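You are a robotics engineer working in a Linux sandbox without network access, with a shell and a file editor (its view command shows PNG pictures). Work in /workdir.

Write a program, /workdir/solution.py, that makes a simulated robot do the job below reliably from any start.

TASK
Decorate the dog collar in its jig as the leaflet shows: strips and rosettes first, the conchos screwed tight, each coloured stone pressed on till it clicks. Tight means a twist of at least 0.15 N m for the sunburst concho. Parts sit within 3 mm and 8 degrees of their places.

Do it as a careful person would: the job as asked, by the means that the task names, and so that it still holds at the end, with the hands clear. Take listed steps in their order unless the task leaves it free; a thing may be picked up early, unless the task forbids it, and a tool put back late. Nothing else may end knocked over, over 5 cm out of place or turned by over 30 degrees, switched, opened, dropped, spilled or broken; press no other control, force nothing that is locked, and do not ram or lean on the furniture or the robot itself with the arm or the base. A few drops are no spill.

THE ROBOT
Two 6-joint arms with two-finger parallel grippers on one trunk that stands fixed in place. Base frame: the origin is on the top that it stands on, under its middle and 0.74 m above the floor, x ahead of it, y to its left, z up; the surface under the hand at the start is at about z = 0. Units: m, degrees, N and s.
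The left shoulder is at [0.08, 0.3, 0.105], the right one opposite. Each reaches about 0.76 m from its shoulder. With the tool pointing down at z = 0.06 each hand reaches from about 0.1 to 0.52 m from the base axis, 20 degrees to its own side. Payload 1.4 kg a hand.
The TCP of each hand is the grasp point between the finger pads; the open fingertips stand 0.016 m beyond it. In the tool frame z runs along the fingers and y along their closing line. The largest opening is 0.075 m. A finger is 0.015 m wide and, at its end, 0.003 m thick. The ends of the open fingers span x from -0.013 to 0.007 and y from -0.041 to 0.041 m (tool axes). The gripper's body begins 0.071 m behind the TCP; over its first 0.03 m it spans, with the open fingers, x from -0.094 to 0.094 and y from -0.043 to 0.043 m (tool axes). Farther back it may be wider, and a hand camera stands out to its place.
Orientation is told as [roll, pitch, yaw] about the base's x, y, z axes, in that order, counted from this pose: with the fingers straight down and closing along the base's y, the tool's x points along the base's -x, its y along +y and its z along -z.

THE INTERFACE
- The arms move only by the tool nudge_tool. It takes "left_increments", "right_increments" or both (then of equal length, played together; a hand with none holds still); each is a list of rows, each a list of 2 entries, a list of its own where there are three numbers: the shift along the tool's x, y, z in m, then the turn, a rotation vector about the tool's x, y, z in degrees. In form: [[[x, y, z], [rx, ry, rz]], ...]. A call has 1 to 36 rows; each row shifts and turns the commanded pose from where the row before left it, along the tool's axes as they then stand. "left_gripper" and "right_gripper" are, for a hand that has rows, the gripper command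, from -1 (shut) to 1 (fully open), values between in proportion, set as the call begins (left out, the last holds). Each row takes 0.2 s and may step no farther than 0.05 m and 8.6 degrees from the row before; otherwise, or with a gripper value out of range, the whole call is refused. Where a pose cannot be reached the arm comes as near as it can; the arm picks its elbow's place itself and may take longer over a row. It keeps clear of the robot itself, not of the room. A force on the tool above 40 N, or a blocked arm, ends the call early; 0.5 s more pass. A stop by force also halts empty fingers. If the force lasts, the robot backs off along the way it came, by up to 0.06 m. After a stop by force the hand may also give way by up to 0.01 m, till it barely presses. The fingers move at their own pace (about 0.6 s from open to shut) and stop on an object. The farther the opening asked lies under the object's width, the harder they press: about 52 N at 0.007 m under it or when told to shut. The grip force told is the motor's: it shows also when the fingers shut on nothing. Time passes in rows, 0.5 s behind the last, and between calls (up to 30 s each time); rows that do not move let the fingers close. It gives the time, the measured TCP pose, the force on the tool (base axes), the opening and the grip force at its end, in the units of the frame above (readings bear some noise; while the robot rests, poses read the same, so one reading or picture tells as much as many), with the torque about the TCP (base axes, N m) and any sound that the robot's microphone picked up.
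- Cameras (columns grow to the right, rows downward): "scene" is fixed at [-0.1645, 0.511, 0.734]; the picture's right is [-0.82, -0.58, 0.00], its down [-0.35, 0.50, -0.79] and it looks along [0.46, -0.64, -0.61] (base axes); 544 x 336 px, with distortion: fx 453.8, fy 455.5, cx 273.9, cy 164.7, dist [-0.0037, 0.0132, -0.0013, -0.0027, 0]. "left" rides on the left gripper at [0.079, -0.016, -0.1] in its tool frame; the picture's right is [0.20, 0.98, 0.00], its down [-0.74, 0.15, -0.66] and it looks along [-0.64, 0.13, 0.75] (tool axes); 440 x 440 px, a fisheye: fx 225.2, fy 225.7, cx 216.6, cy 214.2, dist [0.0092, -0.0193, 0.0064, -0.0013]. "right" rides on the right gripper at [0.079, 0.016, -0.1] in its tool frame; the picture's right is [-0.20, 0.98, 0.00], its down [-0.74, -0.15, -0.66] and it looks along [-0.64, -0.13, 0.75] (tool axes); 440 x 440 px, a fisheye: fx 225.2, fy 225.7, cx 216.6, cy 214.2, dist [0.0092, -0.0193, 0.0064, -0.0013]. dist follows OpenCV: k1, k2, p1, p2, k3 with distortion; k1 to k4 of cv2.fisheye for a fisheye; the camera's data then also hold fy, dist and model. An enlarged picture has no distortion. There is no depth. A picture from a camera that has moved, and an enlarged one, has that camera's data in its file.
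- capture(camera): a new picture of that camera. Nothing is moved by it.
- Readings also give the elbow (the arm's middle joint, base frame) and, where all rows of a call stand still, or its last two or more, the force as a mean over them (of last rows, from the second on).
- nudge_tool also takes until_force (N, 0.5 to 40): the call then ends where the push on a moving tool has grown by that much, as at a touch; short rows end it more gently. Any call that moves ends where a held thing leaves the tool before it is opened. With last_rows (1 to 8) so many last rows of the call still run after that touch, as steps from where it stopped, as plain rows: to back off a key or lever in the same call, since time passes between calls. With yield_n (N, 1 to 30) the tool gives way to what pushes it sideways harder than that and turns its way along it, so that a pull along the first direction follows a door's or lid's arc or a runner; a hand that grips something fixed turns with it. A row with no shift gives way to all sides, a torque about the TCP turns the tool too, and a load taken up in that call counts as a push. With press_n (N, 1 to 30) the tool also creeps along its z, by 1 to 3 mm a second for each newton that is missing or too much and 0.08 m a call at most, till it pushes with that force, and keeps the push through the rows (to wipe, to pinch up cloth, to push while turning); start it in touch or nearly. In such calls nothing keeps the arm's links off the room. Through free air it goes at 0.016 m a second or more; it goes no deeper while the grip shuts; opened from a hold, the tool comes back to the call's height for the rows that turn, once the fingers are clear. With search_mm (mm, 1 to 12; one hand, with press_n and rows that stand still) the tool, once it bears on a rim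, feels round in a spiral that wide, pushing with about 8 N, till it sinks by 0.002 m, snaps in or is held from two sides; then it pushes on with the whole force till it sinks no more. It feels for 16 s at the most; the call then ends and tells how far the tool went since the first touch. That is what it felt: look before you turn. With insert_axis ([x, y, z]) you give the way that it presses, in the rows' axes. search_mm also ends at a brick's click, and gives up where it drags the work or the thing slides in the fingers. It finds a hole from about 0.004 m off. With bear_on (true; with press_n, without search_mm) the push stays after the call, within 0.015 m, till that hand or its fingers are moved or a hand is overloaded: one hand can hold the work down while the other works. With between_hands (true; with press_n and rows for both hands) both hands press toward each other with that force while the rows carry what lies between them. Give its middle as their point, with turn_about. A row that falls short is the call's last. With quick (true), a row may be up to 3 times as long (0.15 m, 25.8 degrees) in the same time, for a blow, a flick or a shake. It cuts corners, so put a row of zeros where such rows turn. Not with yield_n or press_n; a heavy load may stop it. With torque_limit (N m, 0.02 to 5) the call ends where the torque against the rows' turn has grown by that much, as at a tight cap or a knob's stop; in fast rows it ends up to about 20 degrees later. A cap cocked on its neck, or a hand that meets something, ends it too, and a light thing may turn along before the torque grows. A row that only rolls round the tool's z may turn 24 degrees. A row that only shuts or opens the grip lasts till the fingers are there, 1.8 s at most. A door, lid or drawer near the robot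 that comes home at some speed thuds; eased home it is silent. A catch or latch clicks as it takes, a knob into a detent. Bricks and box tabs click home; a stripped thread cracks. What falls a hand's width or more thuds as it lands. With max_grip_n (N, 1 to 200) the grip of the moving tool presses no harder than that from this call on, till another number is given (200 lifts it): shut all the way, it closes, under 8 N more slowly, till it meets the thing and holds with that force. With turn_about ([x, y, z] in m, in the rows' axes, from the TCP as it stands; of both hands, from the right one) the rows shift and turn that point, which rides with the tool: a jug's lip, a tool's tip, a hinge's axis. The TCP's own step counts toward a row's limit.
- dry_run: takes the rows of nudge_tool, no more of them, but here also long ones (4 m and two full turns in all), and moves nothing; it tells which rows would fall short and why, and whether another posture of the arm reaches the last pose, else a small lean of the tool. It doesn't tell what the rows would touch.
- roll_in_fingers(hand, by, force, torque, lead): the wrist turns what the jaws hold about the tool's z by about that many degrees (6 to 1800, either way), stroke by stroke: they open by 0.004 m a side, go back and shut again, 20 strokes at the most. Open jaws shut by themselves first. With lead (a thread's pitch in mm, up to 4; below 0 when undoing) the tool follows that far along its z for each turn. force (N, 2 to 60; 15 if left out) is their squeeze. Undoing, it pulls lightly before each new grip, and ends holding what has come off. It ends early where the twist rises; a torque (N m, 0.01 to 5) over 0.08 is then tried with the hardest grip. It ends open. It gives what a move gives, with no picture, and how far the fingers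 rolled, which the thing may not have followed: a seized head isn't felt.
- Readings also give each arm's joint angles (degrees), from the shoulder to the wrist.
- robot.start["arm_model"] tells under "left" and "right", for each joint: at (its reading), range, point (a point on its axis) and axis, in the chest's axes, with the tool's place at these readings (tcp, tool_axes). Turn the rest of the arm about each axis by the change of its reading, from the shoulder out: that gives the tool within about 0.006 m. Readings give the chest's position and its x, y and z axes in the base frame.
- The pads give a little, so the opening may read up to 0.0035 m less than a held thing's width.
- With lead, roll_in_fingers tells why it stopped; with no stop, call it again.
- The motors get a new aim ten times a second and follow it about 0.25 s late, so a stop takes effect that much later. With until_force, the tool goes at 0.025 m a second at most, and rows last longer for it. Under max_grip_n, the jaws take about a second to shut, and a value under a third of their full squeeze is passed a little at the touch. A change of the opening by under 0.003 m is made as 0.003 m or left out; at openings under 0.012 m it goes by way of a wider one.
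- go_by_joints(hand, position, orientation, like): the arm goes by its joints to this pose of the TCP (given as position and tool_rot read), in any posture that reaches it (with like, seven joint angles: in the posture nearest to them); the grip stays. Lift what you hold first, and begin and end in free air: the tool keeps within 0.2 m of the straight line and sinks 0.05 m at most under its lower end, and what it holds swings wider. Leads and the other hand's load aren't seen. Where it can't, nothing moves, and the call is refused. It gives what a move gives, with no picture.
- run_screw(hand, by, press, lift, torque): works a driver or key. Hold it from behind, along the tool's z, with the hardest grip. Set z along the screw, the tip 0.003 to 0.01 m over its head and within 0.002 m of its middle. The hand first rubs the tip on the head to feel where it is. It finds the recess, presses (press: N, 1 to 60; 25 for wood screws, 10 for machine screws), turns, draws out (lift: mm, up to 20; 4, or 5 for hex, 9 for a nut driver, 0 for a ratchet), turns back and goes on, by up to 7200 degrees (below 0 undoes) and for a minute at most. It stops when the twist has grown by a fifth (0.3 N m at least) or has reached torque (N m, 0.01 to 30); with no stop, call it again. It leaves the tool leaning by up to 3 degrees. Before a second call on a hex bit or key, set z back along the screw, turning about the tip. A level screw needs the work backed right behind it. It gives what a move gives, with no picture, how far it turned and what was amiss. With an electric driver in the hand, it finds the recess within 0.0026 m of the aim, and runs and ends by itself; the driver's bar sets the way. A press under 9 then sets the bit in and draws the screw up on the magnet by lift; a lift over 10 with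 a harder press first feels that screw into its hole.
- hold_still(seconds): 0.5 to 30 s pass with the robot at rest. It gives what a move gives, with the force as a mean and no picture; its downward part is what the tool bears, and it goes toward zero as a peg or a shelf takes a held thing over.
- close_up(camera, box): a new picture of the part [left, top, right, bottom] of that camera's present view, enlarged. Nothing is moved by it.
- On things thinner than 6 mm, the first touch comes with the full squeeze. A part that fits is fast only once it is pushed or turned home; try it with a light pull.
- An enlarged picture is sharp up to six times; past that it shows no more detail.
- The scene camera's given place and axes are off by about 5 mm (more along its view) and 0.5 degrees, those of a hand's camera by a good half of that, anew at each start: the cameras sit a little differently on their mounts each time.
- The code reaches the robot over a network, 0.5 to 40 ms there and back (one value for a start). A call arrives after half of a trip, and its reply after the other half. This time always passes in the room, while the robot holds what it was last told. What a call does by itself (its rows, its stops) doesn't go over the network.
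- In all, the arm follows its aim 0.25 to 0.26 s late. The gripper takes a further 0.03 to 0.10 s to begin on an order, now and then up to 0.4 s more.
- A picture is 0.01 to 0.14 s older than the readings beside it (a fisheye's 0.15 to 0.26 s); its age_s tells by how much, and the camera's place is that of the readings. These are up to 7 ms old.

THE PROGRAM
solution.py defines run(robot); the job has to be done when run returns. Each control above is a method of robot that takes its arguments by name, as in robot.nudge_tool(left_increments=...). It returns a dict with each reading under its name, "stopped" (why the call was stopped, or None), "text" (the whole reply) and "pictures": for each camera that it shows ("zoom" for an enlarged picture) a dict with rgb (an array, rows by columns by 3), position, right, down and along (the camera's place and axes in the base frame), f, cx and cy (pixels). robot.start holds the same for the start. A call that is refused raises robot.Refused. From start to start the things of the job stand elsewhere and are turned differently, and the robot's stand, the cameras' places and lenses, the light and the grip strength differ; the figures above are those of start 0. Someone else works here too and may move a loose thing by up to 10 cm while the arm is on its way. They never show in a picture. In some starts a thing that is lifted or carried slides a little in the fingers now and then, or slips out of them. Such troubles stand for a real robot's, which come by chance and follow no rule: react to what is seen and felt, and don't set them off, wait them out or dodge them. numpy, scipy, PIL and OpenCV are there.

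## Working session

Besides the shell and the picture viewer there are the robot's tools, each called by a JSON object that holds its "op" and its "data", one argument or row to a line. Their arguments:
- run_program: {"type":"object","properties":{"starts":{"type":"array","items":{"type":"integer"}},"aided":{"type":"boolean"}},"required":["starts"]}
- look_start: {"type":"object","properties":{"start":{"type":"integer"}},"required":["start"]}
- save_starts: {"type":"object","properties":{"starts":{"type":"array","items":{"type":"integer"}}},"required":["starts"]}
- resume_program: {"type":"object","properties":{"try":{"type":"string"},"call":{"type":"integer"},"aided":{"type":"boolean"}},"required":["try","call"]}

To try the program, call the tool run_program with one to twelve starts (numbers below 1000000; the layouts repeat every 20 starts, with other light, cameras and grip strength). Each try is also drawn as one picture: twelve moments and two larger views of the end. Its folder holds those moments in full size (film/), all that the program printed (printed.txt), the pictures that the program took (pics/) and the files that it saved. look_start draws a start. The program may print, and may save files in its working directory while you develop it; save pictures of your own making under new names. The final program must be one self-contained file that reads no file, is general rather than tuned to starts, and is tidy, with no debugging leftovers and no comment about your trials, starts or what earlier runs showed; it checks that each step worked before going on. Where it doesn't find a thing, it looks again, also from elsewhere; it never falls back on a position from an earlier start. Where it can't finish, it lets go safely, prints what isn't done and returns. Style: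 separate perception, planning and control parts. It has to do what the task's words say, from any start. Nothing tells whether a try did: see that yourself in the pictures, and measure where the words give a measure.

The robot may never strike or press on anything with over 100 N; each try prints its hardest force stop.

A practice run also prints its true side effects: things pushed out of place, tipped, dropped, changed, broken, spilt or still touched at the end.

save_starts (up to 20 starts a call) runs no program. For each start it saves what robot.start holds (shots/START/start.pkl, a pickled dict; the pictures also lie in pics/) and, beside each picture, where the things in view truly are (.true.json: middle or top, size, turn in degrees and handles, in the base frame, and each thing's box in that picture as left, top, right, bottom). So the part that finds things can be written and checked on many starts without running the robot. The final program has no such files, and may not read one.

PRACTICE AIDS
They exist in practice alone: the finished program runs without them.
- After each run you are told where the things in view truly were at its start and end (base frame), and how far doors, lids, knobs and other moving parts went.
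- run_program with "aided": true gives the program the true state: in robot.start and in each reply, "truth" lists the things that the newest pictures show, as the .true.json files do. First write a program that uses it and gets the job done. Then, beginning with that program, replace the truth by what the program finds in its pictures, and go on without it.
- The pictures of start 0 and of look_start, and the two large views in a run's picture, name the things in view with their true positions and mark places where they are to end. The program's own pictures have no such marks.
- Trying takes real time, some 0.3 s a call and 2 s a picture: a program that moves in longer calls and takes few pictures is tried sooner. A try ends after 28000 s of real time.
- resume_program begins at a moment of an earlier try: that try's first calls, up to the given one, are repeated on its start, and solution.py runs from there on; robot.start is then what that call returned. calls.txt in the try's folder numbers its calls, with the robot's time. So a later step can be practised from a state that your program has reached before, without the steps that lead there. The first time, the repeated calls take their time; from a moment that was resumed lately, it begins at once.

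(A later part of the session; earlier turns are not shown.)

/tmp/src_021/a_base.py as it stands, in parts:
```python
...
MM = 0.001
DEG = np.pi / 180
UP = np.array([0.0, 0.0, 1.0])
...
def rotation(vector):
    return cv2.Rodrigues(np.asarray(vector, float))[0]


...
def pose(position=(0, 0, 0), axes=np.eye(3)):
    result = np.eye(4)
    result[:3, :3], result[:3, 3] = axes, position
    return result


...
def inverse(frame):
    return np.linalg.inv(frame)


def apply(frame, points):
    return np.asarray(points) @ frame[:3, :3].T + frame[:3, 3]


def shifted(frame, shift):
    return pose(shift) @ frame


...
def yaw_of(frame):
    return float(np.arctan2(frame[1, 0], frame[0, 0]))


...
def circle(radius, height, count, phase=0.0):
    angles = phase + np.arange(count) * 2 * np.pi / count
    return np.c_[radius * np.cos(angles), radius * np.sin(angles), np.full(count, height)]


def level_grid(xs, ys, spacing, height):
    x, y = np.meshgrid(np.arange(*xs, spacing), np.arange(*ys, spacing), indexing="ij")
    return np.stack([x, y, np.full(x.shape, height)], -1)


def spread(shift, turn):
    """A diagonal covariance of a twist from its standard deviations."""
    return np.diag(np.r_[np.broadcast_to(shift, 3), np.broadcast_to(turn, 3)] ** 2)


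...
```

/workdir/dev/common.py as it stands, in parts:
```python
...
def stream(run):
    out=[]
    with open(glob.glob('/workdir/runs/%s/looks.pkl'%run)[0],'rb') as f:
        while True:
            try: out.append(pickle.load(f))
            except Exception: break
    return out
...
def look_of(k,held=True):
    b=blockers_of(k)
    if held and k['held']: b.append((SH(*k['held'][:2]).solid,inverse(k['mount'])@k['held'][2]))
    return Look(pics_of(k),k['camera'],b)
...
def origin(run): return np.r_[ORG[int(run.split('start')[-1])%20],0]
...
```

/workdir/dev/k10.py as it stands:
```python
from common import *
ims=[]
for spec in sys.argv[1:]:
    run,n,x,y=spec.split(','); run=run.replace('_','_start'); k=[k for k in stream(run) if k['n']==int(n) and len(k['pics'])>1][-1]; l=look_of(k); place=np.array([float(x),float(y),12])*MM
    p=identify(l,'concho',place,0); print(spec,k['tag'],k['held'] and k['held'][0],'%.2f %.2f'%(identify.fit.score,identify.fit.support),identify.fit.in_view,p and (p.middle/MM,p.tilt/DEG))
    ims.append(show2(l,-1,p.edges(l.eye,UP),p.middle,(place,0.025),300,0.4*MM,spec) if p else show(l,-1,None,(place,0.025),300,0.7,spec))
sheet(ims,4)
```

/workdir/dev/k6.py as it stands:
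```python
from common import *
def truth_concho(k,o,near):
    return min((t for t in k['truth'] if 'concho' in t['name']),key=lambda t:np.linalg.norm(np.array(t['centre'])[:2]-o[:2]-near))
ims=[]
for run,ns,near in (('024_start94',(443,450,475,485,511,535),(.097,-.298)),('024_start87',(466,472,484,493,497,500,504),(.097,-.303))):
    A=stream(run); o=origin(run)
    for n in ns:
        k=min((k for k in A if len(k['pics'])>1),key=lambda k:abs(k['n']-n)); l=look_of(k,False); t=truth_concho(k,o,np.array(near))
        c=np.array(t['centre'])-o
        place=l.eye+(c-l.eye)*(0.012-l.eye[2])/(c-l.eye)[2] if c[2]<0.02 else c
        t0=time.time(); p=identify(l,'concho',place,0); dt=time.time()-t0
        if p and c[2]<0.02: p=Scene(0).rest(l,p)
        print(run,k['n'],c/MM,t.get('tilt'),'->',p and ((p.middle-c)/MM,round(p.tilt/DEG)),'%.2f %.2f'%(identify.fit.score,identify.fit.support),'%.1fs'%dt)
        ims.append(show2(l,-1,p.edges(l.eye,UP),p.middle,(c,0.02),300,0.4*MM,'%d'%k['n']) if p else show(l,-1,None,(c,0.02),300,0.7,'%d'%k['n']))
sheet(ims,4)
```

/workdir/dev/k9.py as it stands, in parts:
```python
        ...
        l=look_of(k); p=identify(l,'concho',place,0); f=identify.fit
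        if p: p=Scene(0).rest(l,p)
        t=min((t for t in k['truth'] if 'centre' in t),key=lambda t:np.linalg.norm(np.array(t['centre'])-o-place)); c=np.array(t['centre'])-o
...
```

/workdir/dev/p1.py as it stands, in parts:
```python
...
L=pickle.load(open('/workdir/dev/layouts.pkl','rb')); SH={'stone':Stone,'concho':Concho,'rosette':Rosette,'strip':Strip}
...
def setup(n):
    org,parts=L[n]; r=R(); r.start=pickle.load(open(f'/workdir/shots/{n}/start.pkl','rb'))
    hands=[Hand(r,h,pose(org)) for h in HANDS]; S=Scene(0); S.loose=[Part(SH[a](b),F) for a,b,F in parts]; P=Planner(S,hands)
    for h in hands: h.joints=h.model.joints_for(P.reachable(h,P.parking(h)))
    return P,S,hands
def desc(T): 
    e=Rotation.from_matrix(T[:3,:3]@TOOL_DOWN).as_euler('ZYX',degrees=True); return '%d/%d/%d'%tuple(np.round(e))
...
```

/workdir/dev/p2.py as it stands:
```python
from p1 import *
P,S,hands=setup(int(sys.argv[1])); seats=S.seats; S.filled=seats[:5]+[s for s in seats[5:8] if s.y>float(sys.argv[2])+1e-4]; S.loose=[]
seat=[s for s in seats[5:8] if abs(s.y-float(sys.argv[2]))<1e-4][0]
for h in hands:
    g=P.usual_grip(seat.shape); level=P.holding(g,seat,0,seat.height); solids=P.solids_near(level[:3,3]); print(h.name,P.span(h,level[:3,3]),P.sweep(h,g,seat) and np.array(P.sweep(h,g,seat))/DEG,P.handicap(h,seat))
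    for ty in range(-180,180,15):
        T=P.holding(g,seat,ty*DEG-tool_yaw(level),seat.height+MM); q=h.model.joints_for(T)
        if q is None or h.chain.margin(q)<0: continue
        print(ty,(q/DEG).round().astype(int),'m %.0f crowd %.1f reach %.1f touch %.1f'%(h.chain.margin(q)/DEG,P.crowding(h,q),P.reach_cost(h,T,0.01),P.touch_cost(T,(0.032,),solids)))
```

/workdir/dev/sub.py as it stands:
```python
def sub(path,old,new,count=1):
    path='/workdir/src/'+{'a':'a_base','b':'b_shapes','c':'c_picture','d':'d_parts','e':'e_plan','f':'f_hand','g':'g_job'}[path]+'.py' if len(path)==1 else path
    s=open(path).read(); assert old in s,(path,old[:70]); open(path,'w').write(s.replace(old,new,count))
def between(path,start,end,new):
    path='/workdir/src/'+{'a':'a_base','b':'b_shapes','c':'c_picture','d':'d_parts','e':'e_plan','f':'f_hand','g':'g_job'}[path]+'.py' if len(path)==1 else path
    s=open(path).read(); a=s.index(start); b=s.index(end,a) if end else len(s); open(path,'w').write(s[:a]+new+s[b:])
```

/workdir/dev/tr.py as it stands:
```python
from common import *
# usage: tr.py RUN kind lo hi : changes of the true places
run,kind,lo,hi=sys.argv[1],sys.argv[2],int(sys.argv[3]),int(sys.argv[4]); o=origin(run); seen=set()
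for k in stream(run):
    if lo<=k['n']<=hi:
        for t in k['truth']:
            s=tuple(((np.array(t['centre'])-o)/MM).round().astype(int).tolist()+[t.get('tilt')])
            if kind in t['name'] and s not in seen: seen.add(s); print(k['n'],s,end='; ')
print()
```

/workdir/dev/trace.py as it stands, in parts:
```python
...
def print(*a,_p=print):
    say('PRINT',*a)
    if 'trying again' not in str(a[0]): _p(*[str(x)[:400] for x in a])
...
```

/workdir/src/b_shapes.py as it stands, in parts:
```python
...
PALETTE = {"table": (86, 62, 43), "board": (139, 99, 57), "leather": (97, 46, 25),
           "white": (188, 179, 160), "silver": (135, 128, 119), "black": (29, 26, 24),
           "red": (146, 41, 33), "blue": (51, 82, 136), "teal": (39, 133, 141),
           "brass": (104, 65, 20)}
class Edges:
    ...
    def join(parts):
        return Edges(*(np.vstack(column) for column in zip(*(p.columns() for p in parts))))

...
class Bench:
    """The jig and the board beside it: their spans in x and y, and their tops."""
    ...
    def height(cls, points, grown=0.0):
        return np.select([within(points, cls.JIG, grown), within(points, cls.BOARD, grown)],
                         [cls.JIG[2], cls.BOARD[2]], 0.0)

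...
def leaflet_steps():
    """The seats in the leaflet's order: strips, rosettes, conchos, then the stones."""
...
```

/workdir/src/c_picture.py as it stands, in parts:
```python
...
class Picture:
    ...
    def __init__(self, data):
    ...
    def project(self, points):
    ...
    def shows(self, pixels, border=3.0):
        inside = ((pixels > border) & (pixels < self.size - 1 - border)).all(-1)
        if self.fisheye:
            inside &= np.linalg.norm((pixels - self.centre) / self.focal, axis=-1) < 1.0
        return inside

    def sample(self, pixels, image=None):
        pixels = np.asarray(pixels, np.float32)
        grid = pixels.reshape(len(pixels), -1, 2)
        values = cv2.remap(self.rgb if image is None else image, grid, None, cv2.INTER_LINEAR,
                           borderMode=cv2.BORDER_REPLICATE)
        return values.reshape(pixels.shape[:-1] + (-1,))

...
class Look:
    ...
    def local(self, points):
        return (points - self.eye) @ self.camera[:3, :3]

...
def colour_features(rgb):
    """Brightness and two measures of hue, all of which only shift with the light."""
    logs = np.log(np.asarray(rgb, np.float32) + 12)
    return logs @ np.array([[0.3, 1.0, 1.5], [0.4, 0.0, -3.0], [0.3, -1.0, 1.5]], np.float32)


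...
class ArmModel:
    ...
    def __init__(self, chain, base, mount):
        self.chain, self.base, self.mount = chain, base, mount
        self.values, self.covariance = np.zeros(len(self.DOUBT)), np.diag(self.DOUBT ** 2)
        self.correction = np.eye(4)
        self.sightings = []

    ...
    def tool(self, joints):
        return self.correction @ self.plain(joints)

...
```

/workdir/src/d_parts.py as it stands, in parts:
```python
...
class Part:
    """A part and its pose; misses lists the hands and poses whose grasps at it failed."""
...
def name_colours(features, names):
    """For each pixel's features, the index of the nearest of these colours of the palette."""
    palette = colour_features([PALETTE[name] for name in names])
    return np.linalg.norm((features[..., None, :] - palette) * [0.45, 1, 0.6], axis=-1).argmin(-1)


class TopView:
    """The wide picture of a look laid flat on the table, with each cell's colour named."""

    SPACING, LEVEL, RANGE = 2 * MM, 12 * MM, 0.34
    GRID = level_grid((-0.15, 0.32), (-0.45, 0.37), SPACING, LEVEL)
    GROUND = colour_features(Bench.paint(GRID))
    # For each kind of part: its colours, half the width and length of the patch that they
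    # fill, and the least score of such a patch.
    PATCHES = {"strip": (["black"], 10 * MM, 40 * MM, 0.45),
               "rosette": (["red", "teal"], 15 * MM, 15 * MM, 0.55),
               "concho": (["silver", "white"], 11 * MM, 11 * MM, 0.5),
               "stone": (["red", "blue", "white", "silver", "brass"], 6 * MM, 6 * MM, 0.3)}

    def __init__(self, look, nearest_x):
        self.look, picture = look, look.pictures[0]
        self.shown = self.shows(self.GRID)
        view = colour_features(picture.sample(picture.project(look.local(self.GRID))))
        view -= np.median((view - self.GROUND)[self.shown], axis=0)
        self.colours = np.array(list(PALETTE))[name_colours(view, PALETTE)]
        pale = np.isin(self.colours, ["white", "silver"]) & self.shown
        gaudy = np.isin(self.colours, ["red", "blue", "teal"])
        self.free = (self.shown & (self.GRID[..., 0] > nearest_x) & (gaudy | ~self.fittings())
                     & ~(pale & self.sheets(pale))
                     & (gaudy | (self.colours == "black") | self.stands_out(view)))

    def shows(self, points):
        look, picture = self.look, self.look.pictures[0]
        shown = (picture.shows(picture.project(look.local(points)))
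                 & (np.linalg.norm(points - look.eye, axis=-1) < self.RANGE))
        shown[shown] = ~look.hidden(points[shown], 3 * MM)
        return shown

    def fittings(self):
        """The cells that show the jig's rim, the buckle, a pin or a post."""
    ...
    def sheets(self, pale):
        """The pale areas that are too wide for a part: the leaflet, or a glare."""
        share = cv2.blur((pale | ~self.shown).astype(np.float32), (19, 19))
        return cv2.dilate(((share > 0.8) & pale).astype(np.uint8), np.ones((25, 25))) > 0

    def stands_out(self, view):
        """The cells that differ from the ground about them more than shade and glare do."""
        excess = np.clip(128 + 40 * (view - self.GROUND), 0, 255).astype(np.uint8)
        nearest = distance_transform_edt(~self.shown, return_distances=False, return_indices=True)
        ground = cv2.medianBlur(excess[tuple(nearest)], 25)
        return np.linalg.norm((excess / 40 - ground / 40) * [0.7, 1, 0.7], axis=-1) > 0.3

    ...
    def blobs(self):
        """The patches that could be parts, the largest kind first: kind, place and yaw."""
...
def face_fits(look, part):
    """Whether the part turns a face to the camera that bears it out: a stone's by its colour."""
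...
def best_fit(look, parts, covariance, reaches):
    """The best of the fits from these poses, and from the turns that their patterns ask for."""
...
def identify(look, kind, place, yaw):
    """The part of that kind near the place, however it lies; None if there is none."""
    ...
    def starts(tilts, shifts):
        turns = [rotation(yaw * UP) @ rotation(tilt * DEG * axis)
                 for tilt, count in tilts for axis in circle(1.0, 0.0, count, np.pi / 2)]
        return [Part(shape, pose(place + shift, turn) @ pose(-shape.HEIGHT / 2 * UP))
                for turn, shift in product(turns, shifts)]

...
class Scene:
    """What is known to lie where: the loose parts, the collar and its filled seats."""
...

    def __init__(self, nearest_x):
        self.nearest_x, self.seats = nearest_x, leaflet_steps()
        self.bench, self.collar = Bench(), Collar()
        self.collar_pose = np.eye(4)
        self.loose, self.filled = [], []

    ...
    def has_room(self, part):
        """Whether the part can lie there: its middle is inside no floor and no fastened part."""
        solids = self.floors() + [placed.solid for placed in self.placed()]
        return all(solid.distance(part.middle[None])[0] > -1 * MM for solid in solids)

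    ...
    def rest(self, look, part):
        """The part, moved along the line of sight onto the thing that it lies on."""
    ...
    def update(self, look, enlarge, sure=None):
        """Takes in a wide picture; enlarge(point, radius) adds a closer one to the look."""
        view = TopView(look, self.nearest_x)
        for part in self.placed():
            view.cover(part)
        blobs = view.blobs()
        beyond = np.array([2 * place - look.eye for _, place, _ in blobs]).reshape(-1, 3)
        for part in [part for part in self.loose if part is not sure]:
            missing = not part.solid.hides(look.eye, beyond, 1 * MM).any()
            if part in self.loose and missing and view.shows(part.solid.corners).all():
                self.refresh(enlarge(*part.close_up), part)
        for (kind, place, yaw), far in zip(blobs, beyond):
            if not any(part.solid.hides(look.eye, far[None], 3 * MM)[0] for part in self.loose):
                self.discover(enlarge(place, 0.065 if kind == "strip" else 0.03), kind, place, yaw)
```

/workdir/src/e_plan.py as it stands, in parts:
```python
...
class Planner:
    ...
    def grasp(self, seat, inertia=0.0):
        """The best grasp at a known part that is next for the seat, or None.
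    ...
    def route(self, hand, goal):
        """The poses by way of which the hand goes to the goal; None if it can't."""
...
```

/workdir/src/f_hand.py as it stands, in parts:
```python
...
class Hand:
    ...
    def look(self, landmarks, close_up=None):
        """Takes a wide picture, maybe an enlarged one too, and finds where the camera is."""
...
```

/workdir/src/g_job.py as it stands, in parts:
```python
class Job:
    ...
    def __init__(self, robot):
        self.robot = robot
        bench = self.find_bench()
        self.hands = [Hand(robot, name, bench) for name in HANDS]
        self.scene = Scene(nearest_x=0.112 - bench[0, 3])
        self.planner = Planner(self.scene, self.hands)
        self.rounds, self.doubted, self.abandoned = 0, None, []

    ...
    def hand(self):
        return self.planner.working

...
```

View /workdir/pics/m1.png

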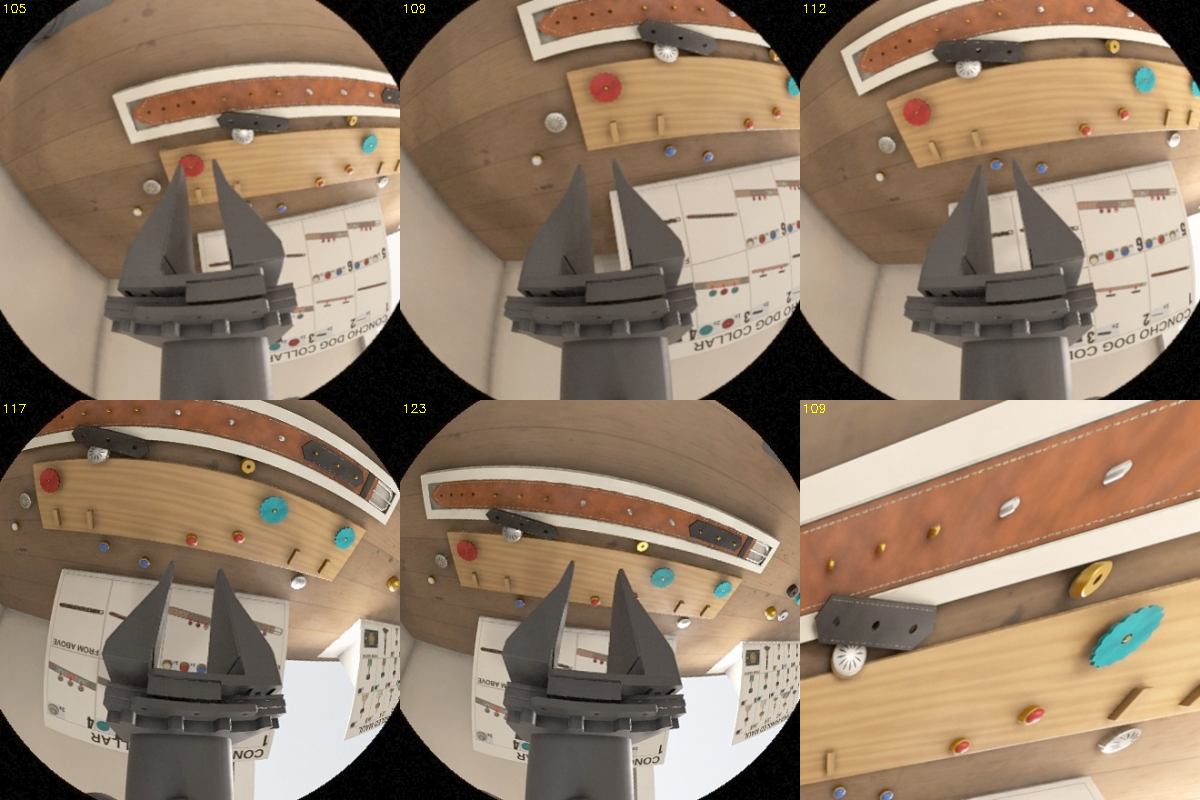

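```bash
cd /workdir/dev; cat > ed4.py <<'EOF'
from sub import *
sub('d','''    GRID = level_grid((-0.15, 0.32), (-0.45, 0.37), SPACING, LEVEL)
''','''    GRID = level_grid((-0.22, 0.32), (-0.45, 0.37), SPACING, LEVEL)
''')
between('d','    def __init__(self, look, nearest_x):','    def shows(self, points):','''    def __init__(self, look, base):
        self.look, picture = look, look.pictures[0]
        self.shown = self.shows(self.GRID) & ~self.robot(base)
        view = colour_features(picture.sample(picture.project(look.local(self.GRID))))
        view -= np.median((view - self.GROUND)[self.shown], axis=0)
        self.colours = np.array(list(PALETTE))[name_colours(view, PALETTE)]
        pale = np.isin(self.colours, ["white", "silver"]) & self.shown
        striking = np.isin(self.colours, ["red", "blue", "teal", "black"])
        self.free = self.shown & (striking | (self.stands_out(view) & ~self.fittings()
                                              & ~(pale & self.sheets(pale))))

    def robot(self, base):
        """The cells that the robot stands on, and those behind it."""
        x, y, _ = np.moveaxis(apply(inverse(base), self.GRID), -1, 0)
        return (x < 0.03) | (np.hypot(x, y) < 0.07) | ((x < 0.112) & (np.abs(np.abs(y) - 0.3) < 0.12))

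''')
sub('d','''    def __init__(self, nearest_x):
        self.nearest_x, self.seats = nearest_x, leaflet_steps()''','''    def __init__(self, base):
        self.base, self.seats = base, leaflet_steps()''')
sub('d','TopView(look, self.nearest_x)','TopView(look, self.base)')
sub('g','Scene(nearest_x=0.112 - bench[0, 3])','Scene(inverse(bench))')
EOF
python3 ed4.py; sed -i 's/S=Scene(0)/S=Scene(inverse(pose(org)))/' p1.py; sed -i 's/Scene(0)/Scene(np.eye(4))/' k9.py k6.py id1.py k10.py k11.py
cat > b1.py <<'EOF'
from common import *
# blobs of wide looks: b1.py RUN n...
A=stream(sys.argv[1]); o=origin(sys.argv[1])
for n in map(int,sys.argv[2:]):
    k=min((k for k in A if k['tag']=='look'),key=lambda k:abs(k['n']-n)); l=look_of(k)
    v=TopView(l,inverse(pose(o)))
    print(k['n'],[(kind,(p[:2]/MM).round().astype(int).tolist(),round(y/DEG)) for kind,p,y in v.blobs()])
EOF
python3 b1.py 026_start86 102 104 107 111 116 122; python3 b1.py 026_start108 447 493 499; python3 tr.py 026_start86 strip 100 104;  python3 v1.py 026_start108 447w 493w 499w
```

```text
102 [('strip', [37, -130], -20), ('rosette', [89, -216], 0), ('concho', [57, -142], 0), ('stone', [209, -76], 0), ('stone', [189, -140], 0), ('stone', [153, -14], 0), ('stone', [162, -1], 0)]
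104 [('strip', [38, -126], -10), ('rosette', [89, -211], 0), ('concho', [114, -281], 0), ('concho', [58, -141], 0), ('stone', [47, 26], 0)]
107 [('strip', [36, -129], -10), ('rosette', [87, -216], 0), ('concho', [117, -284], 0), ('concho', [57, -142], 0), ('stone', [191, -140], 0), ('stone', [166, -329], 0), ('stone', [210, -77], 0), ('stone', [152, -16], 0)]
111 [('strip', [36, -130], -10), ('rosette', [86, 79], 0), ('rosette', [87, -218], 0), ('concho', [116, -281], 0), ('concho', [57, -142], 0), ('stone', [211, -76], 0), ('stone', [191, -139], 0), ('stone', [136, 46], 0), ('stone', [45, 27], 0), ('stone', [155, -12], 0)]
116 [('strip', [-1, 127], 0), ('strip', [39, -123], -10), ('rosette', [86, 199], 0), ('rosette', [87, -221], 0), ('rosette', [87, 77], 0), ('concho', [57, -142], 0), ('stone', [210, -75], 0), ('stone', [190, -139], 0), ('stone', [136, 45], 0), ('stone', [154, -13], 0), ('stone', [45, 29], 0), ('stone', [140, -213], 0), ('stone', [136, 192], 0), ('stone', [148, 131], 0)]
122 [('strip', [1, 129], 0), ('strip', [38, -131], -10), ('rosette', [88, -219], 0), ('rosette', [89, 77], 0), ('concho', [58, -140], 0), ('stone', [50, 31], 0), ('stone', [134, -154], 0), ('stone', [154, -14], 0)]
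447 [('strip', [2, 127], 0), ('rosette', [2, -57], 0), ('concho', [-98, 221], 0), ('concho', [4, 50], 0), ('concho', [3, -6], 0), ('stone', [45, -16], 0), ('stone', [127, -11], 0), ('stone', [-8, 8], 0)]
493 [('strip', [3, 127], 0), ('strip', [0, -117], 0), ('rosette', [2, -56], 0), ('concho', [-99, 220], 0), ('concho', [4, -3], 0), ('stone', [45, -17], 0), ('stone', [127, -10], 0), ('stone', [55, -89], 0)]
499 [('strip', [2, 125], 0), ('concho', [-99, 225], 0), ('concho', [4, 45], 0), ('stone', [81, 77], 0), ('stone', [1, 10], 0), ('stone', [79, 195], 0)]
102 (0, 128, 15, 0); 102 (36, -125, 17, 21); 
```

View /workdir/pics/m1.png

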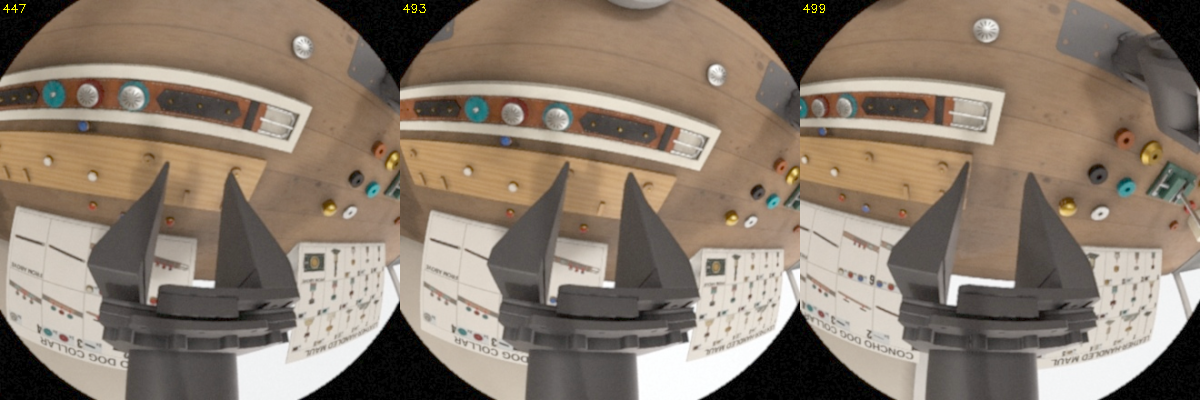

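```bash
cd /workdir/dev; cat > b2.py <<'EOF'
from p1 import *
A=stream('026_start86'); o=origin('026_start86')
for n in (105,109,112,117,123):
    k=min(A,key=lambda k:abs(k['n']-n)); l=look_of(k)
    kind,place,yaw=[b for b in TopView(l,inverse(pose(o))).blobs() if b[0]=='strip' and b[1][1]<0][0]
    t=time.time(); p=identify(l,kind,place,yaw); S=Scene(inverse(pose(o))); 
    print(n,k['tag'],place/MM,'%.2f %.2f'%(identify.fit.score,identify.fit.support),p and (p.middle/MM,p.tilt/DEG,yaw_of(p.frame)/DEG),'%.1fs'%(time.time()-t))
    if p: q=S.rest(l,p); print('   rest',q.middle/MM,q.tilt/DEG,S.has_room(q)); last=q
P,S,hands=setup(6); S.filled=S.seats[:1]
S.loose=[p for p in S.loose if p.shape.name!='strip']+[last]
g=P.grasp(S.seats[1]); print(g and (g.hand.name,desc(g.tool),g.tool[:3,3]/MM,P.last_cost))
print([t for t in k['truth'] if 'strip' in t['name']])
EOF
python3 b2.py
cat > b3.py <<'EOF'
from p1 import *
# which places on the table can be grasped: b3.py LAYOUT kind
n=int(sys.argv[1]); P,S,hands=setup(n); o=L[n][0]; seat={'concho':S.seats[5],'stone':S.seats[8],'strip':S.seats[0]}[sys.argv[2]]
S.filled=S.seats[:S.seats.index(seat)]
for x in np.arange(0.03,0.19,0.02):
    row=[]
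    for y in np.arange(-0.46,0.47,0.04):
        place=np.r_[x,y,0]-o
        if TopView.robot(type('V',(),{'GRID':place}),inverse(pose(o))) or Bench.height(place,0.015)>0: row.append('   .'); continue
        S.loose=[Part(seat.shape,pose(place))]
        g=P.grasp(seat)
        if not g: row.append('   -'); continue
        rt=P.route(g.hand,shifted(g.tool,0.025*UP))
        row.append('%3.0f%s'%(P.last_cost,g.hand.name[0] if rt else '!'))
    print('%.2f'%x,''.join(row),flush=True)
EOF
time python3 b3.py 8 concho
```

```text
105 enlarge [  37.84 -125.98   12.  ] 0.67 0.72 (array([  36.28, -124.34,   16.72]), 21.092492398643692, -17.122388125180063) 1.6s
   rest [  36.28 -124.34   16.72] 21.092492398643692 True
109 enlarge [  36.36 -129.07   12.  ] 0.30 0.32 None 1.3s
112 enlarge [  36.28 -129.53   12.  ] 0.71 0.76 (array([  35.89, -124.83,   16.59]), 20.117861098374195, -17.07675506940819) 1.5s
   rest [  35.89 -124.83   16.59] 20.117861098374195 True
117 enlarge [  38.56 -123.02   12.  ] 0.37 0.39 None 1.4s
123 enlarge [  38.11 -130.59   12.  ] 0.79 0.85 (array([  36.19, -124.82,   17.46]), 21.128645529577234, -17.21837475563466) 0.1s
   rest [  36.19 -124.82   17.46] 21.128645529577234 True
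('right', '73/7/23', array([  45.93, -109.66,   28.56]), np.float64(5.266696211741924))
[{'name': 'leather overlay strip', 'centre': [0.24, 0.178, 0.015], 'size': [0.098, 0.026, 0.003], 'yaw': -90.0, 'tilt': 0, 'foot_top_z': [0.014, 0.017]}, {'name': 'leather overlay strip', 'centre': [0.276, -0.075, 0.017], 'size': [0.098, 0.026, 0.003], 'yaw': -105.0, 'tilt': 21, 'foot_top_z': [0.006, 0.028]}]
0.03   1r  1r   .   .   .   .   .   .  1r  1r   .   .   .   .  1l  1l  1l   .   .   .   .   .   .  2l
0.05   1r  1r   .   .   .   .   .   .  1r  1r 18r   .   . 18l  1l  1l  1l   .   .   .   .   .   .  2l
0.07   1r  1r   .   .   .   .   .   .  1r  1r  5r 35r 52l  5l  1l  1l  1l   .   .   .   .   .   .  2l
0.09   1r  1r   .   .   .   .   .   .  1r  1r  1r  5r  5l  1l  1l  1l  1l   .   .   .   .   .   .  1l
0.11   1r  1r   .   .   .   .   .   .  1r  1r  1r  1r  1l  1l  1l  1l  1l   .   .   .   .   .   .  1l
0.13   1r  1r  1r 25r 97r 35r  1r  1r  1r  1r  2r  2r  2l  2l  1l  1l  1l  1l 16l 19l 16l  1l  1l  1l
0.15   1r  1r   .   .   .   .   .   .   .   .   .   .   .   .   .   .  2l  1l  3l  6l  3l  1l  1l  1l
0.17   1r  1r   .   .   .   .   .   .   .   .   .   .   .   .   .   .  2l  1l  1l  2l  2l  1l  1l  1l
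real	2m25.770s
user	2m25.785s
sys	0m0.103s
```

```bash
cd /workdir/dev; cat > b4.py <<'EOF'
from p1 import *
A=stream('026_start86'); o=origin('026_start86')
ks=[k for k in A if k['tag']=='enlarge' and k['n']>100]
res=[]
for k in ks:
    l=look_of(k); c=np.array([36,-125,17])*MM
    if not l.pictures[-1].shows(l.pictures[-1].project(l.local(c[None])),40)[0]: continue
    bl=[b for b in TopView(l,inverse(pose(o))).blobs() if b[0]=='strip' and b[1][1]<0]
    if not bl: print(k['n'],'no blob'); continue
    kind,place,yaw=bl[0]
    t=time.time(); p=identify(l,kind,place,yaw)
    print(k['n'],place[:2]/MM,round(yaw/DEG),'%.2f %.2f'%(identify.fit.score,identify.fit.support),p and ((p.middle-c)/MM,round(p.tilt/DEG),round(yaw_of(p.frame)/DEG)),'%.1fs'%(time.time()-t))
    if len(res)>25: break
    res.append(p)
EOF
python3 b4.py
```

```text
105 [  37.84 -125.98] -10 0.67 0.72 (array([ 0.28,  0.66, -0.28]), 21, -17) 1.3s
108 [  36.36 -129.07] -10 0.22 0.24 None 1.3s
109 [  36.36 -129.07] -10 0.30 0.32 None 1.3s
112 [  36.28 -129.53] -10 0.71 0.76 (array([-0.11,  0.17, -0.41]), 20, -17) 1.4s
117 [  38.56 -123.02] -10 0.37 0.39 None 1.0s
123 [  38.11 -130.59] -10 0.79 0.85 (array([0.19, 0.18, 0.46]), 21, -17) 0.1s
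147 [  36.97 -131.89] -10 0.60 0.64 (array([ 1.89, -9.5 , -8.79]), 18, -15) 1.3s
152 [  37.01 -127.3 ] -10 0.72 0.77 (array([ 0.13,  0.05, -0.42]), 21, -17) 1.5s
155 [  38.66 -121.6 ] -10 0.24 0.26 None 0.9s
161 [  47.56 -120.47] -10 0.09 0.10 None 0.9s
169 [  35.49 -136.42] -10 0.30 0.32 None 1.0s
172 [  38.09 -126.5 ] -10 0.62 0.66 (array([ 0.77,  1.01, -0.54]), 21, -17) 1.2s
175 [  36.9  -127.48] -10 0.58 0.62 (array([ 1.88,  7.94, -0.65]), 21, -17) 1.4s
179 [  38.36 -123.77] -10 0.76 0.81 (array([-0.19, -0.36,  0.01]), 21, -17) 1.3s
183 [  38.   -131.95] -10 0.79 0.85 (array([0.21, 0.35, 0.52]), 21, -17) 0.1s
188 [  41.96 -112.67] -10 0.47 0.50 (array([ 1.57,  1.15, -1.44]), 12, -14) 1.0s
189 [  41.96 -112.67] -10 0.45 0.48 (array([ 1.68,  0.73, -2.  ]), 12, -14) 0.8s
```

```bash
cd /workdir/dev; cat > ed4.py <<'EOF'
from sub import *
between('d','    def starts(tilts, shifts):','def farther_by_size','''    def starts(tilts, shifts, swings=(0,)):
        turns = [rotation((yaw + swing * DEG) * UP) @ rotation(tilt * DEG * axis) for swing in swings
                 for tilt, count in tilts for axis in circle(1.0, 0.0, count, np.pi / 2)]
        return [Part(shape, pose(place + shift, turn) @ pose(-shape.HEIGHT / 2 * UP))
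                for turn, shift in product(turns, shifts)]

    middle, slides = [np.zeros(3)], [0]
    if kind == "strip":
        slides = np.array([0, -5, 5, -11, 11, -17, 17]) * MM
        shifts = np.outer(slides, rotation(yaw * UP)[:, 1])
        rounds = [starts([(0, 1)], shifts[:3]), starts([(0, 1), (10, 4), (32, 2)], shifts),
                  starts([(0, 1), (10, 4), (24, 2)], shifts[:3], (-8, 8)), []]
    else:
        tilts = {"stone": [(35, 6), (90, 10), (145, 6), (180, 1)], "rosette": [(20, 4)],
                 "concho": [(30, 6), (65, 8), (90, 12), (115, 8), (150, 4), (180, 1)]}[kind]
        rounds = [starts([(0, 1)], middle),
                  starts([(0, 1)], circle(3 * MM, 0, 4)) + starts(tilts, middle)]
    doubt, best = spread(4 * MM, [8 * DEG, 8 * DEG, 12 * DEG]), []
    for parts in rounds:
        part, fit = best_fit(look, best + parts, doubt, (5, 3.5, 2.5, 1.5, 1, 0.6, 0.4))
        best = [Part(shape, part.frame @ pose([0, slide, 0])) for slide in slides]
        if fit.support > 0.78 and face_fits(look, part):
            break
    identify.fit = fit
    return part if fit.score > 0.42 and face_fits(look, part) else None


''')
EOF
python3 ed4.py; python3 b4.py
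```

```text
105 [  37.84 -125.98] -10 0.67 0.72 (array([ 0.27,  0.66, -0.27]), 21, -17) 2.7s
108 [  36.36 -129.07] -10 0.60 0.64 (array([-0.28,  0.1 , -0.44]), 20, -17) 2.2s
109 [  36.36 -129.07] -10 0.29 0.31 None 2.1s
112 [  36.28 -129.53] -10 0.71 0.76 (array([-0.11,  0.17, -0.41]), 20, -17) 2.8s
117 [  38.56 -123.02] -10 0.38 0.40 None 2.2s
123 [  38.11 -130.59] -10 0.79 0.85 (array([0.19, 0.18, 0.46]), 21, -17) 0.1s
147 [  36.97 -131.89] -10 0.77 0.83 (array([-0.01, -0.58, -0.06]), 21, -17) 2.7s
152 [  37.01 -127.3 ] -10 0.71 0.76 (array([ 0.11,  0.06, -0.37]), 21, -17) 3.1s
155 [  38.66 -121.6 ] -10 0.68 0.72 (array([-0.23, -0.01,  0.28]), 20, -17) 2.3s
161 [  47.56 -120.47] -10 0.19 0.20 None 2.7s
169 [  35.49 -136.42] -10 0.34 0.36 None 3.0s
172 [  38.09 -126.5 ] -10 0.62 0.66 (array([ 0.66,  0.95, -0.36]), 21, -17) 2.9s
175 [  36.9  -127.48] -10 0.71 0.75 (array([-0.19,  0.23,  0.11]), 21, -17) 2.6s
179 [  38.36 -123.77] -10 0.76 0.81 (array([-0.19, -0.36,  0.01]), 21, -17) 1.3s
183 [  38.   -131.95] -10 0.79 0.85 (array([0.21, 0.35, 0.52]), 21, -17) 0.1s
188 [  41.96 -112.67] -10 0.62 0.66 (array([-2.42, -9.2 ,  0.11]), 21, -17) 2.4s
189 [  41.96 -112.67] -10 0.55 0.59 (array([-0.48, -6.11, -2.83]), 19, -14) 2.4s
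```

```bash
cd /workdir/dev; grep -n -E "GRASP|DONE|TROUBLE|stroke" ../runs/026_start105/verbose.txt | sed -n 14,75p | cut -c1-190; python3 p2.py 5 0
```

```text
232:225 GRASP rosette -0.054 ('right', 'teal rosette [ 86.0 194.1  16.0] t0', '[ 85.9 194.1  31.5] [-30   0   0]', 0.0465, 0.8) 0.3s
256:249 DONE the teal rosette -54 mm from the middle t=585 real=885
257:249 GRASP concho 0.054 ('right', 'silver concho [129.1  21.5   8.0] t0', '[129.0  21.5  27.0] [-30   0   0]', 0.037, 0.4) 0.8s
261:253 GRASP concho 0.054 ('right', 'silver concho [129.3  20.7   8.0] t0', '[129.2  20.7  27.0] [-30   0   0]', 0.037, 0.2) 0.8s
284:276   stroke h=19.1 [7, 2] 0.0261
290:286   stroke h=19.7 [-5, 6, 5] 0.0261
296:297   stroke h=19.3 [-2, 8, 6] 0.0261
302:308   stroke h=18.7 [1, 7, 1] 0.0261
308:319   stroke h=18.2 [-2, 4, 0] 0.0261
314:344   stroke h=17.7 [-1, 6, -1, 6, 2, 5, 5, 7, 4, 5, 7, 5, 8, 3, 8, 3, 3] 0.0258
321:361   stroke h=17.2 [-2, 15, 14, 24, 23, 29, 44] 0.0252
325:365 DONE the silver concho +54 mm from the middle t=875 real=1284
326:365 GRASP concho 0.0 ('right', 'silver concho [217.8 -80.5   0.7] t0', '[217.8 -80.6  19.7] [75  0  0]', 0.037, 3.9) 0.8s
331:370 GRASP concho 0.0 ('right', 'silver concho [216.6 -79.4   0.9] t0', '[216.6 -79.5  19.9] [75  0  0]', 0.037, 3.1) 1.0s
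354:392   stroke h=19.1 [4] 0.0255
360:401   stroke h=20.2 [-1, 4] 0.0255
366:410   stroke h=19.9 [4, 5] 0.0255
372:419   stroke h=19.8 [-4, 4] 0.0255
378:428   stroke h=19.6 [-3, 0] 0.0255
384:437   stroke h=19.4 [-3, 9] 0.0255
390:446   stroke h=19.2 [-4, 4] 0.0255
396:455   stroke h=19.0 [-4, 5] 0.0255
402:463   stroke h=18.8 [-4] 0.0255
408:471   stroke h=18.8 [1] 0.0255
414:479   stroke h=18.8 [5] 0.0255
420:487   stroke h=18.7 [-1] 0.0255
426:495   stroke h=18.8 [2] 0.0255
432:503   stroke h=18.8 [0] 0.0255
438:511   stroke h=18.8 [3] 0.0255
444:519   stroke h=18.7 [-3] 0.0255
450:527   stroke h=18.8 [1] 0.0255
456:535   stroke h=18.8 [2] 0.0255
462:544   stroke h=18.8 [-1, 3] 0.0255
468:552   stroke h=18.6 [-2] 0.0255
474:560   stroke h=18.6 [-1] 0.0255
480:568   stroke h=18.6 [0] 0.0255
486:576   stroke h=18.6 [-1] 0.0255
492:584   stroke h=18.6 [1] 0.0255
498:592   stroke h=18.6 [2] 0.0255
504:600   stroke h=18.6 [2] 0.0255
510:608   stroke h=18.6 [4] 0.0255
516:616   stroke h=18.6 [0] 0.0255
522:624   stroke h=18.6 [-1] 0.0255
528:632   stroke h=18.7 [1] 0.0255
537:643 TROUBLE the concho doesn't sit yet
545:652 GRASP concho 0.0 ('right', 'silver concho [-0.2  1.1 19.2] t0', '[-0.0  1.1 38.2] [15  0  0]', 0.037, 2.8) 0.8s
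553:658 GRASP concho 0.0 ('right', 'silver concho [ 0.2  0.9 18.6] t0', '[ 0.2  0.9 37.6] [15  0  0]', 0.037, 2.8) 0.8s
561:668   stroke h=19.1 [-2, 3] 0.0255
567:678   stroke h=18.4 [-2, 6] 0.0255
573:687   stroke h=18.2 [-4, 6] 0.0255
579:695   stroke h=18.0 [1] 0.0255
585:703   stroke h=18.0 [-2] 0.0255
591:711   stroke h=18.0 [2] 0.0255
597:719   stroke h=18.0 [2] 0.0255
603:727   stroke h=18.0 [3] 0.0255
609:735   stroke h=18.0 [-1] 0.0255
615:743   stroke h=18.0 [-2] 0.0255
621:751   stroke h=18.0 [0] 0.0255
627:759   stroke h=18.0 [0] 0.0255
633:767   stroke h=18.0 [-2] 0.0255
639:775   stroke h=18.0 [-1] 0.0255
645:783   stroke h=18.0 [2] 0.0255
right 0.16401219466856726 [ 30. -75.] 1.7142857142857153
-90 [ 23 -28 146  62  90 113] m 5 crowd 0.0 reach 0.4 touch 0.0
-75 [ 22 -25 144  61  90  97] m 21 crowd 0.0 reach 0.0 touch 0.0
-60 [ 22 -22 142  59  90  82] m 29 crowd 0.0 reach 0.0 touch 0.0
-45 [ 23 -19 140  58  90  68] m 30 crowd 0.0 reach 0.0 touch 0.0
-30 [ 25 -16 139  57  90  55] m 31 crowd 0.0 reach 0.0 touch 0.0
-15 [ 27 -14 137  57  90  42] m 31 crowd 0.0 reach 0.0 touch 0.0
0 [ 30 -12 136  56  90  30] m 32 crowd 0.0 reach 0.0 touch 0.0
15 [ 33 -11 135  56  90  18] m 32 crowd 0.0 reach 0.0 touch 0.0
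30 [ 36 -11 135  56  90   6] m 32 crowd 2.0 reach 2.0 touch 0.0
45 [ 39 -11 135  56  90  -6] m 32 crowd 31.6 reach 31.6 touch 0.0
60 [ 42 -11 135  56  90 -18] m 32 crowd 21.8 reach 21.8 touch 0.0
75 [ 45 -12 136  56  90 -30] m 32 crowd 0.0 reach 0.0 touch 0.0
90 [ 48 -14 137  57  90 -42] m 31 crowd 0.0 reach 0.0 touch 0.0
105 [ 50 -16 139  57  90 -55] m 31 crowd 0.0 reach 0.0 touch 0.0
120 [ 52 -19 140  58  90 -68] m 30 crowd 0.0 reach 0.0 touch 0.0
135 [ 53 -22 142  59  90 -82] m 29 crowd 0.0 reach 0.0 touch 0.0
150 [ 53 -25 144  61  90 -97] m 21 crowd 0.0 reach 0.0 touch 0.0
165 [  52  -28  146   62   90 -113] m 5 crowd 0.0 reach 0.4 touch 0.0
left 0.5166236541235796 None 38.3324730824716
45 [ 71  59  37  84  90 116] m 2 crowd 0.0 reach inf touch 0.0
165 [  80   59   36   85   90 -115] m 3 crowd 2.8 reach inf touch 0.0
```

```bash
cd /workdir/dev; sed -n '332,400p;530,560p' ../runs/026_start105/verbose.txt | cut -c1-150
```

```text
372   settle [ 0.4  0.5 -0.3  0.1 -0.1 -0.0] F [1.4 0.0 0.0] q [16, 10, 11, -11, -1, 6] [-15, -7, -13, 5, -5, -4]
374   look r [ 0.0 -1.1 -0.0  0.1 -0.2 -0.2] 0.97
374   refresh True silver concho [216.6 -79.8   1.8] t0
376   glide [ 0.5 -0.8  0.2  0.0 -0.1 -0.0] F [ 0.1 -0.7  0.1] q [0, 2, 14, -14, 3, -7] [-15, -7, -13, 5, -5, -4]
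378   shut 25 0.0255 25.6
380   travel r 3 [-1.1 -2.5 56.2] [10  0  0] err [ 1.4 -0.4  2.6]
382   look r [ 1.3 -0.5 -0.3 -0.2  0.9  0.0] 0.89
382   held firm 0.82 [ 0.8 -0.0 -0.3 -0.2 -0.9  5.1] [ 0.1 -0.0 17.7]
382   collar [ 0.6 -1.0 -0.4  0.0 -0.1 -0.1] 0.68
382   PART at [ 0.7 -2.4 41.2] tilt 0.3
382   on rosette [-0.1 -0.0  2.4  0.1 -0.0  0.1] 0.52
382   on concho None 0.03
384   settle [-0.4 -0.0  0.1  0.2  0.1 -0.2] F [ 0.0 -0.1 -1.1] q [-4, -4, 24, -7, -12, 1] [-4, -1, -20, 10, 0, 2]
386   look r [-0.2  0.2  0.8 -0.1  0.3  0.0] 0.89
386   held firm 0.74 [ 0.2  0.0 -0.2  0.1  0.5  0.1] [ 0.4 -0.0 17.5]
386   collar [-0.1 -1.1  0.6  0.1  0.2 -0.1] 0.74
386   PART at [-0.4  0.3 25.5] tilt 0.8
388   glide [ 0.9 -0.1  1.1  0.1 -0.1 -0.0] F [-0.1  0.1  0.0] q [-16, -2, -4, 7, -6, -22] [-4, -1, -20, 10, 0, 2]
390   look r [-0.6  0.1  0.6 -0.1  0.2  0.1] 0.92
390   held firm 0.73 [ 0.1  0.1 -0.2 -0.1 -0.0 -0.4] [ 0.5  0.1 17.3]
390   collar [-0.1 -1.0  1.0  0.1  0.3  0.0] 0.82
390   PART at [ 0.1  0.0 20.2] tilt 0.3
392   stroke h=19.1 [4] 0.0255
396   look r [ 0.0 -1.6 -0.3  0.1  0.1 -0.5] 0.93
396   collar [-0.3 -1.0  0.8  0.2  0.4  0.1] 0.73
396   on concho [-0.0 -0.1  3.1 -0.2  0.1  0.2] 0.72
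397   settle [-0.3  0.6  0.4 -0.0 -0.0 -0.0] F [ 0.1 -0.3 -0.6] q [25, -3, 14, 0, 3, 20] [-13, 0, -18, 6, -1, -7]
399   shut 25 0.0255 20.7
401   stroke h=20.2 [-1, 4] 0.0255
405   look r [ 0.2 -0.1  0.4 -0.1  0.1  0.2] 0.90
405   collar [-0.4 -0.6  1.3  0.1  0.5 -0.1] 0.73
405   on concho [-0.0 -0.0  2.8  0.1  0.2  1.0] 0.74
406   settle [ 0.4 -0.9 -0.5 -0.0  0.1  0.0] F [ 1.1  0.8 -0.6] q [-16, 14, 22, -12, -2, -25] [-1, -5, -19, 8, 0, 6]
408   shut 25 0.0255 20.9
410   stroke h=19.9 [4, 5] 0.0255
414   look r [-0.2 -0.0  0.3 -0.0  0.1  0.0] 0.93
414   collar [-0.4 -0.4  1.5  0.1  0.6 -0.0] 0.78
414   on concho [-0.1 -0.0  2.7  0.0  0.2  1.2] 0.71
415   settle [ 0.3  0.6 -0.0 -0.1 -0.1 -0.1] F [-1.9  0.5 -0.3] q [16, 14, 11, -12, 9, 24] [-7, -9, -16, 10, -4, -6]
417   shut 25 0.0255 20.9
419   stroke h=19.8 [-4, 4] 0.0255
423   look r [-0.1  0.0  0.1 -0.0 -0.0  0.0] 0.93
423   collar [-0.6 -0.0  1.7  0.1  0.6 -0.1] 0.73
423   on concho [-0.1 -0.0  2.5  0.1  0.1  1.5] 0.75
424   settle [-0.3  0.4 -0.2  0.0  0.1  0.1] F [ 1.1 -0.4  0.1] q [16, 23, 12, -8, -4, 5] [-11, -14, -15, 9, 0, -6]
426   shut 25 0.0255 26.3
428   stroke h=19.6 [-3, 0] 0.0255
432   look r [-0.5  0.6 -0.0 -0.0 -0.0  0.0] 0.92
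432   collar [-0.3  0.2  1.7  0.1  0.6 -0.0] 0.73
432   on concho [-0.1 -0.0  2.3  0.0  0.2  1.2] 0.70
433   settle [-0.2 -0.9  1.1 -0.0 -0.1  0.1] F [-0.5 -1.4 -1.0] q [0, -15, 11, 20, 6, -18] [-7, -2, -13, -2, -3, 4]
435   shut 25 0.0255 20.8
437   stroke h=19.4 [-3, 9] 0.0255
441   look r [ 0.8  0.3  0.1  0.0  0.1 -0.1] 0.94
441   collar [-0.4  0.4  1.6 -0.0  0.5 -0.1] 0.70
441   on concho [-0.0 -0.0  2.1  0.1  0.1  1.5] 0.73
442   settle [ 0.4  0.1 -0.1 -0.1 -0.1 -0.1] F [ 1.0 -0.9 -0.7] q [14, 11, 8, -2, 21, 15] [-9, -6, -11, 0, -10, -4]
444   shut 25 0.0255 20.1
446   stroke h=19.2 [-4, 4] 0.0255
450   look r [-0.2 -0.1 -0.2 -0.1  0.0  0.1] 0.92
450   collar [-0.5  0.5  1.5  0.1  0.6 -0.1] 0.72
450   on concho [-0.1 -0.0  1.9 -0.1  0.2  1.7] 0.72
451   settle [ 0.3  0.2 -0.2  0.2  0.1  0.1] F [ 0.0 -0.6  0.0] q [-4, 17, 8, -7, -9, -23] [-4, -10, -10, 3, -2, 7]
453   shut 25 0.0255 26.3
455   stroke h=19.0 [-4, 5] 0.0255
459   look r [ 0.2  0.0  0.2  0.0  0.0 -0.1] 0.92
459   collar [-0.6  0.8  1.6  0.1  0.5 -0.1] 0.68
459   on concho [-0.0 -0.0  1.7 -0.0  0.1  1.9] 0.74
460   settle [-0.1 -0.3 -0.3  0.1  0.0 -0.1] F [-0.8 -0.4 -0.9] q [-12, 2, 22, -11, -7, -13] [3, -7, -15, 6, 1, 10]
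636   collar [-1.0  1.0  1.7  0.1  0.7 -0.0] 0.68
636   on concho [-0.1 -0.0  1.5 -0.1  0.1  1.9] 0.74
637   settle [-0.7 -0.6 -0.8  0.0  0.4 -0.1] F [ 0.2  0.9 -0.2] q [-19, 32, 15, 5, -17, -11] [4, -18, -10, -4, 3, -1]
639   shut 25 0.0255 20.6
643   look r [ 1.0  0.3 -1.3 -0.0 -0.5 -0.0] 0.90
643   collar [-0.1  1.1  0.5 -0.0  0.2 -0.1] 0.71
643   on concho [-0.1 -0.0  1.6  0.0  0.2  1.9] 0.87
643 TROUBLE the concho doesn't sit yet
643 PRINT the silver concho +0 mm from the middle: the concho doesn't sit yet; trying again
647   JUMP r [-0.6 -0.5 -3.2]
648   look r [-0.4  0.6 -0.7  0.1 -0.5  0.0] 0.92
649   discover strip [ -64.5 -187.7] None 0.12
650   discover stone [ 81.8 189.1] None 0.17
651   discover stone [  81.0 -211.7] None 0.16
652   discover stone [ 133.8 -153.6] None 0.23
652 GRASP concho 0.0 ('right', 'silver concho [-0.2  1.1 19.2] t0', '[-0.0  1.1 38.2] [15  0  0]', 0.037, 2.8) 0.8s
653   travel r 1 [-0.0  1.1 63.2] [15  0  0] err [-0.0  0.3  2.5]
656   look r [-0.6 -0.6  0.3 -0.0  0.1  0.1] 0.91
656   collar [ 0.3  0.9 -0.0  0.1 -0.1 -0.1] 0.59
656   on concho [-0.1 -0.0  1.5 -0.1  0.1  1.9] 0.83
656   refresh True silver concho [ 0.2  0.9 18.6] t0
657   discover stone [ 80.3 188.3] None 0.18
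658   discover stone [ 130.4 -153.8] None 0.11
658 GRASP concho 0.0 ('right', 'silver concho [ 0.2  0.9 18.6] t0', '[ 0.2  0.9 37.6] [15  0  0]', 0.037, 2.8) 0.8s
660   settle [-0.4 -0.3 -0.2 -0.0  0.0  0.3] F [-0.3 -0.8 -0.2] q [2, 7, 13, 1, -2, -18] [1, -12, -7, -1, 2, 6]
662   look r [-0.3  0.5  0.3  0.0  0.2 -0.1] 0.91
662   collar [-0.2  1.2  0.4  0.0  0.1 -0.1] 0.66
662   on concho [-0.1 -0.0  1.6 -0.1  0.1  1.9] 0.80
662   refresh True silver concho [-0.4  1.2 19.1] t0
664   glide [ 0.1 -0.5  0.2 -0.1 -0.2 -0.2] F [-1.0 -0.1 -0.2] q [-4, -7, 15, 1, 14, 11] [1, -12, -7, -1, 2, 6]
666   shut 25 0.0255 21.2
```

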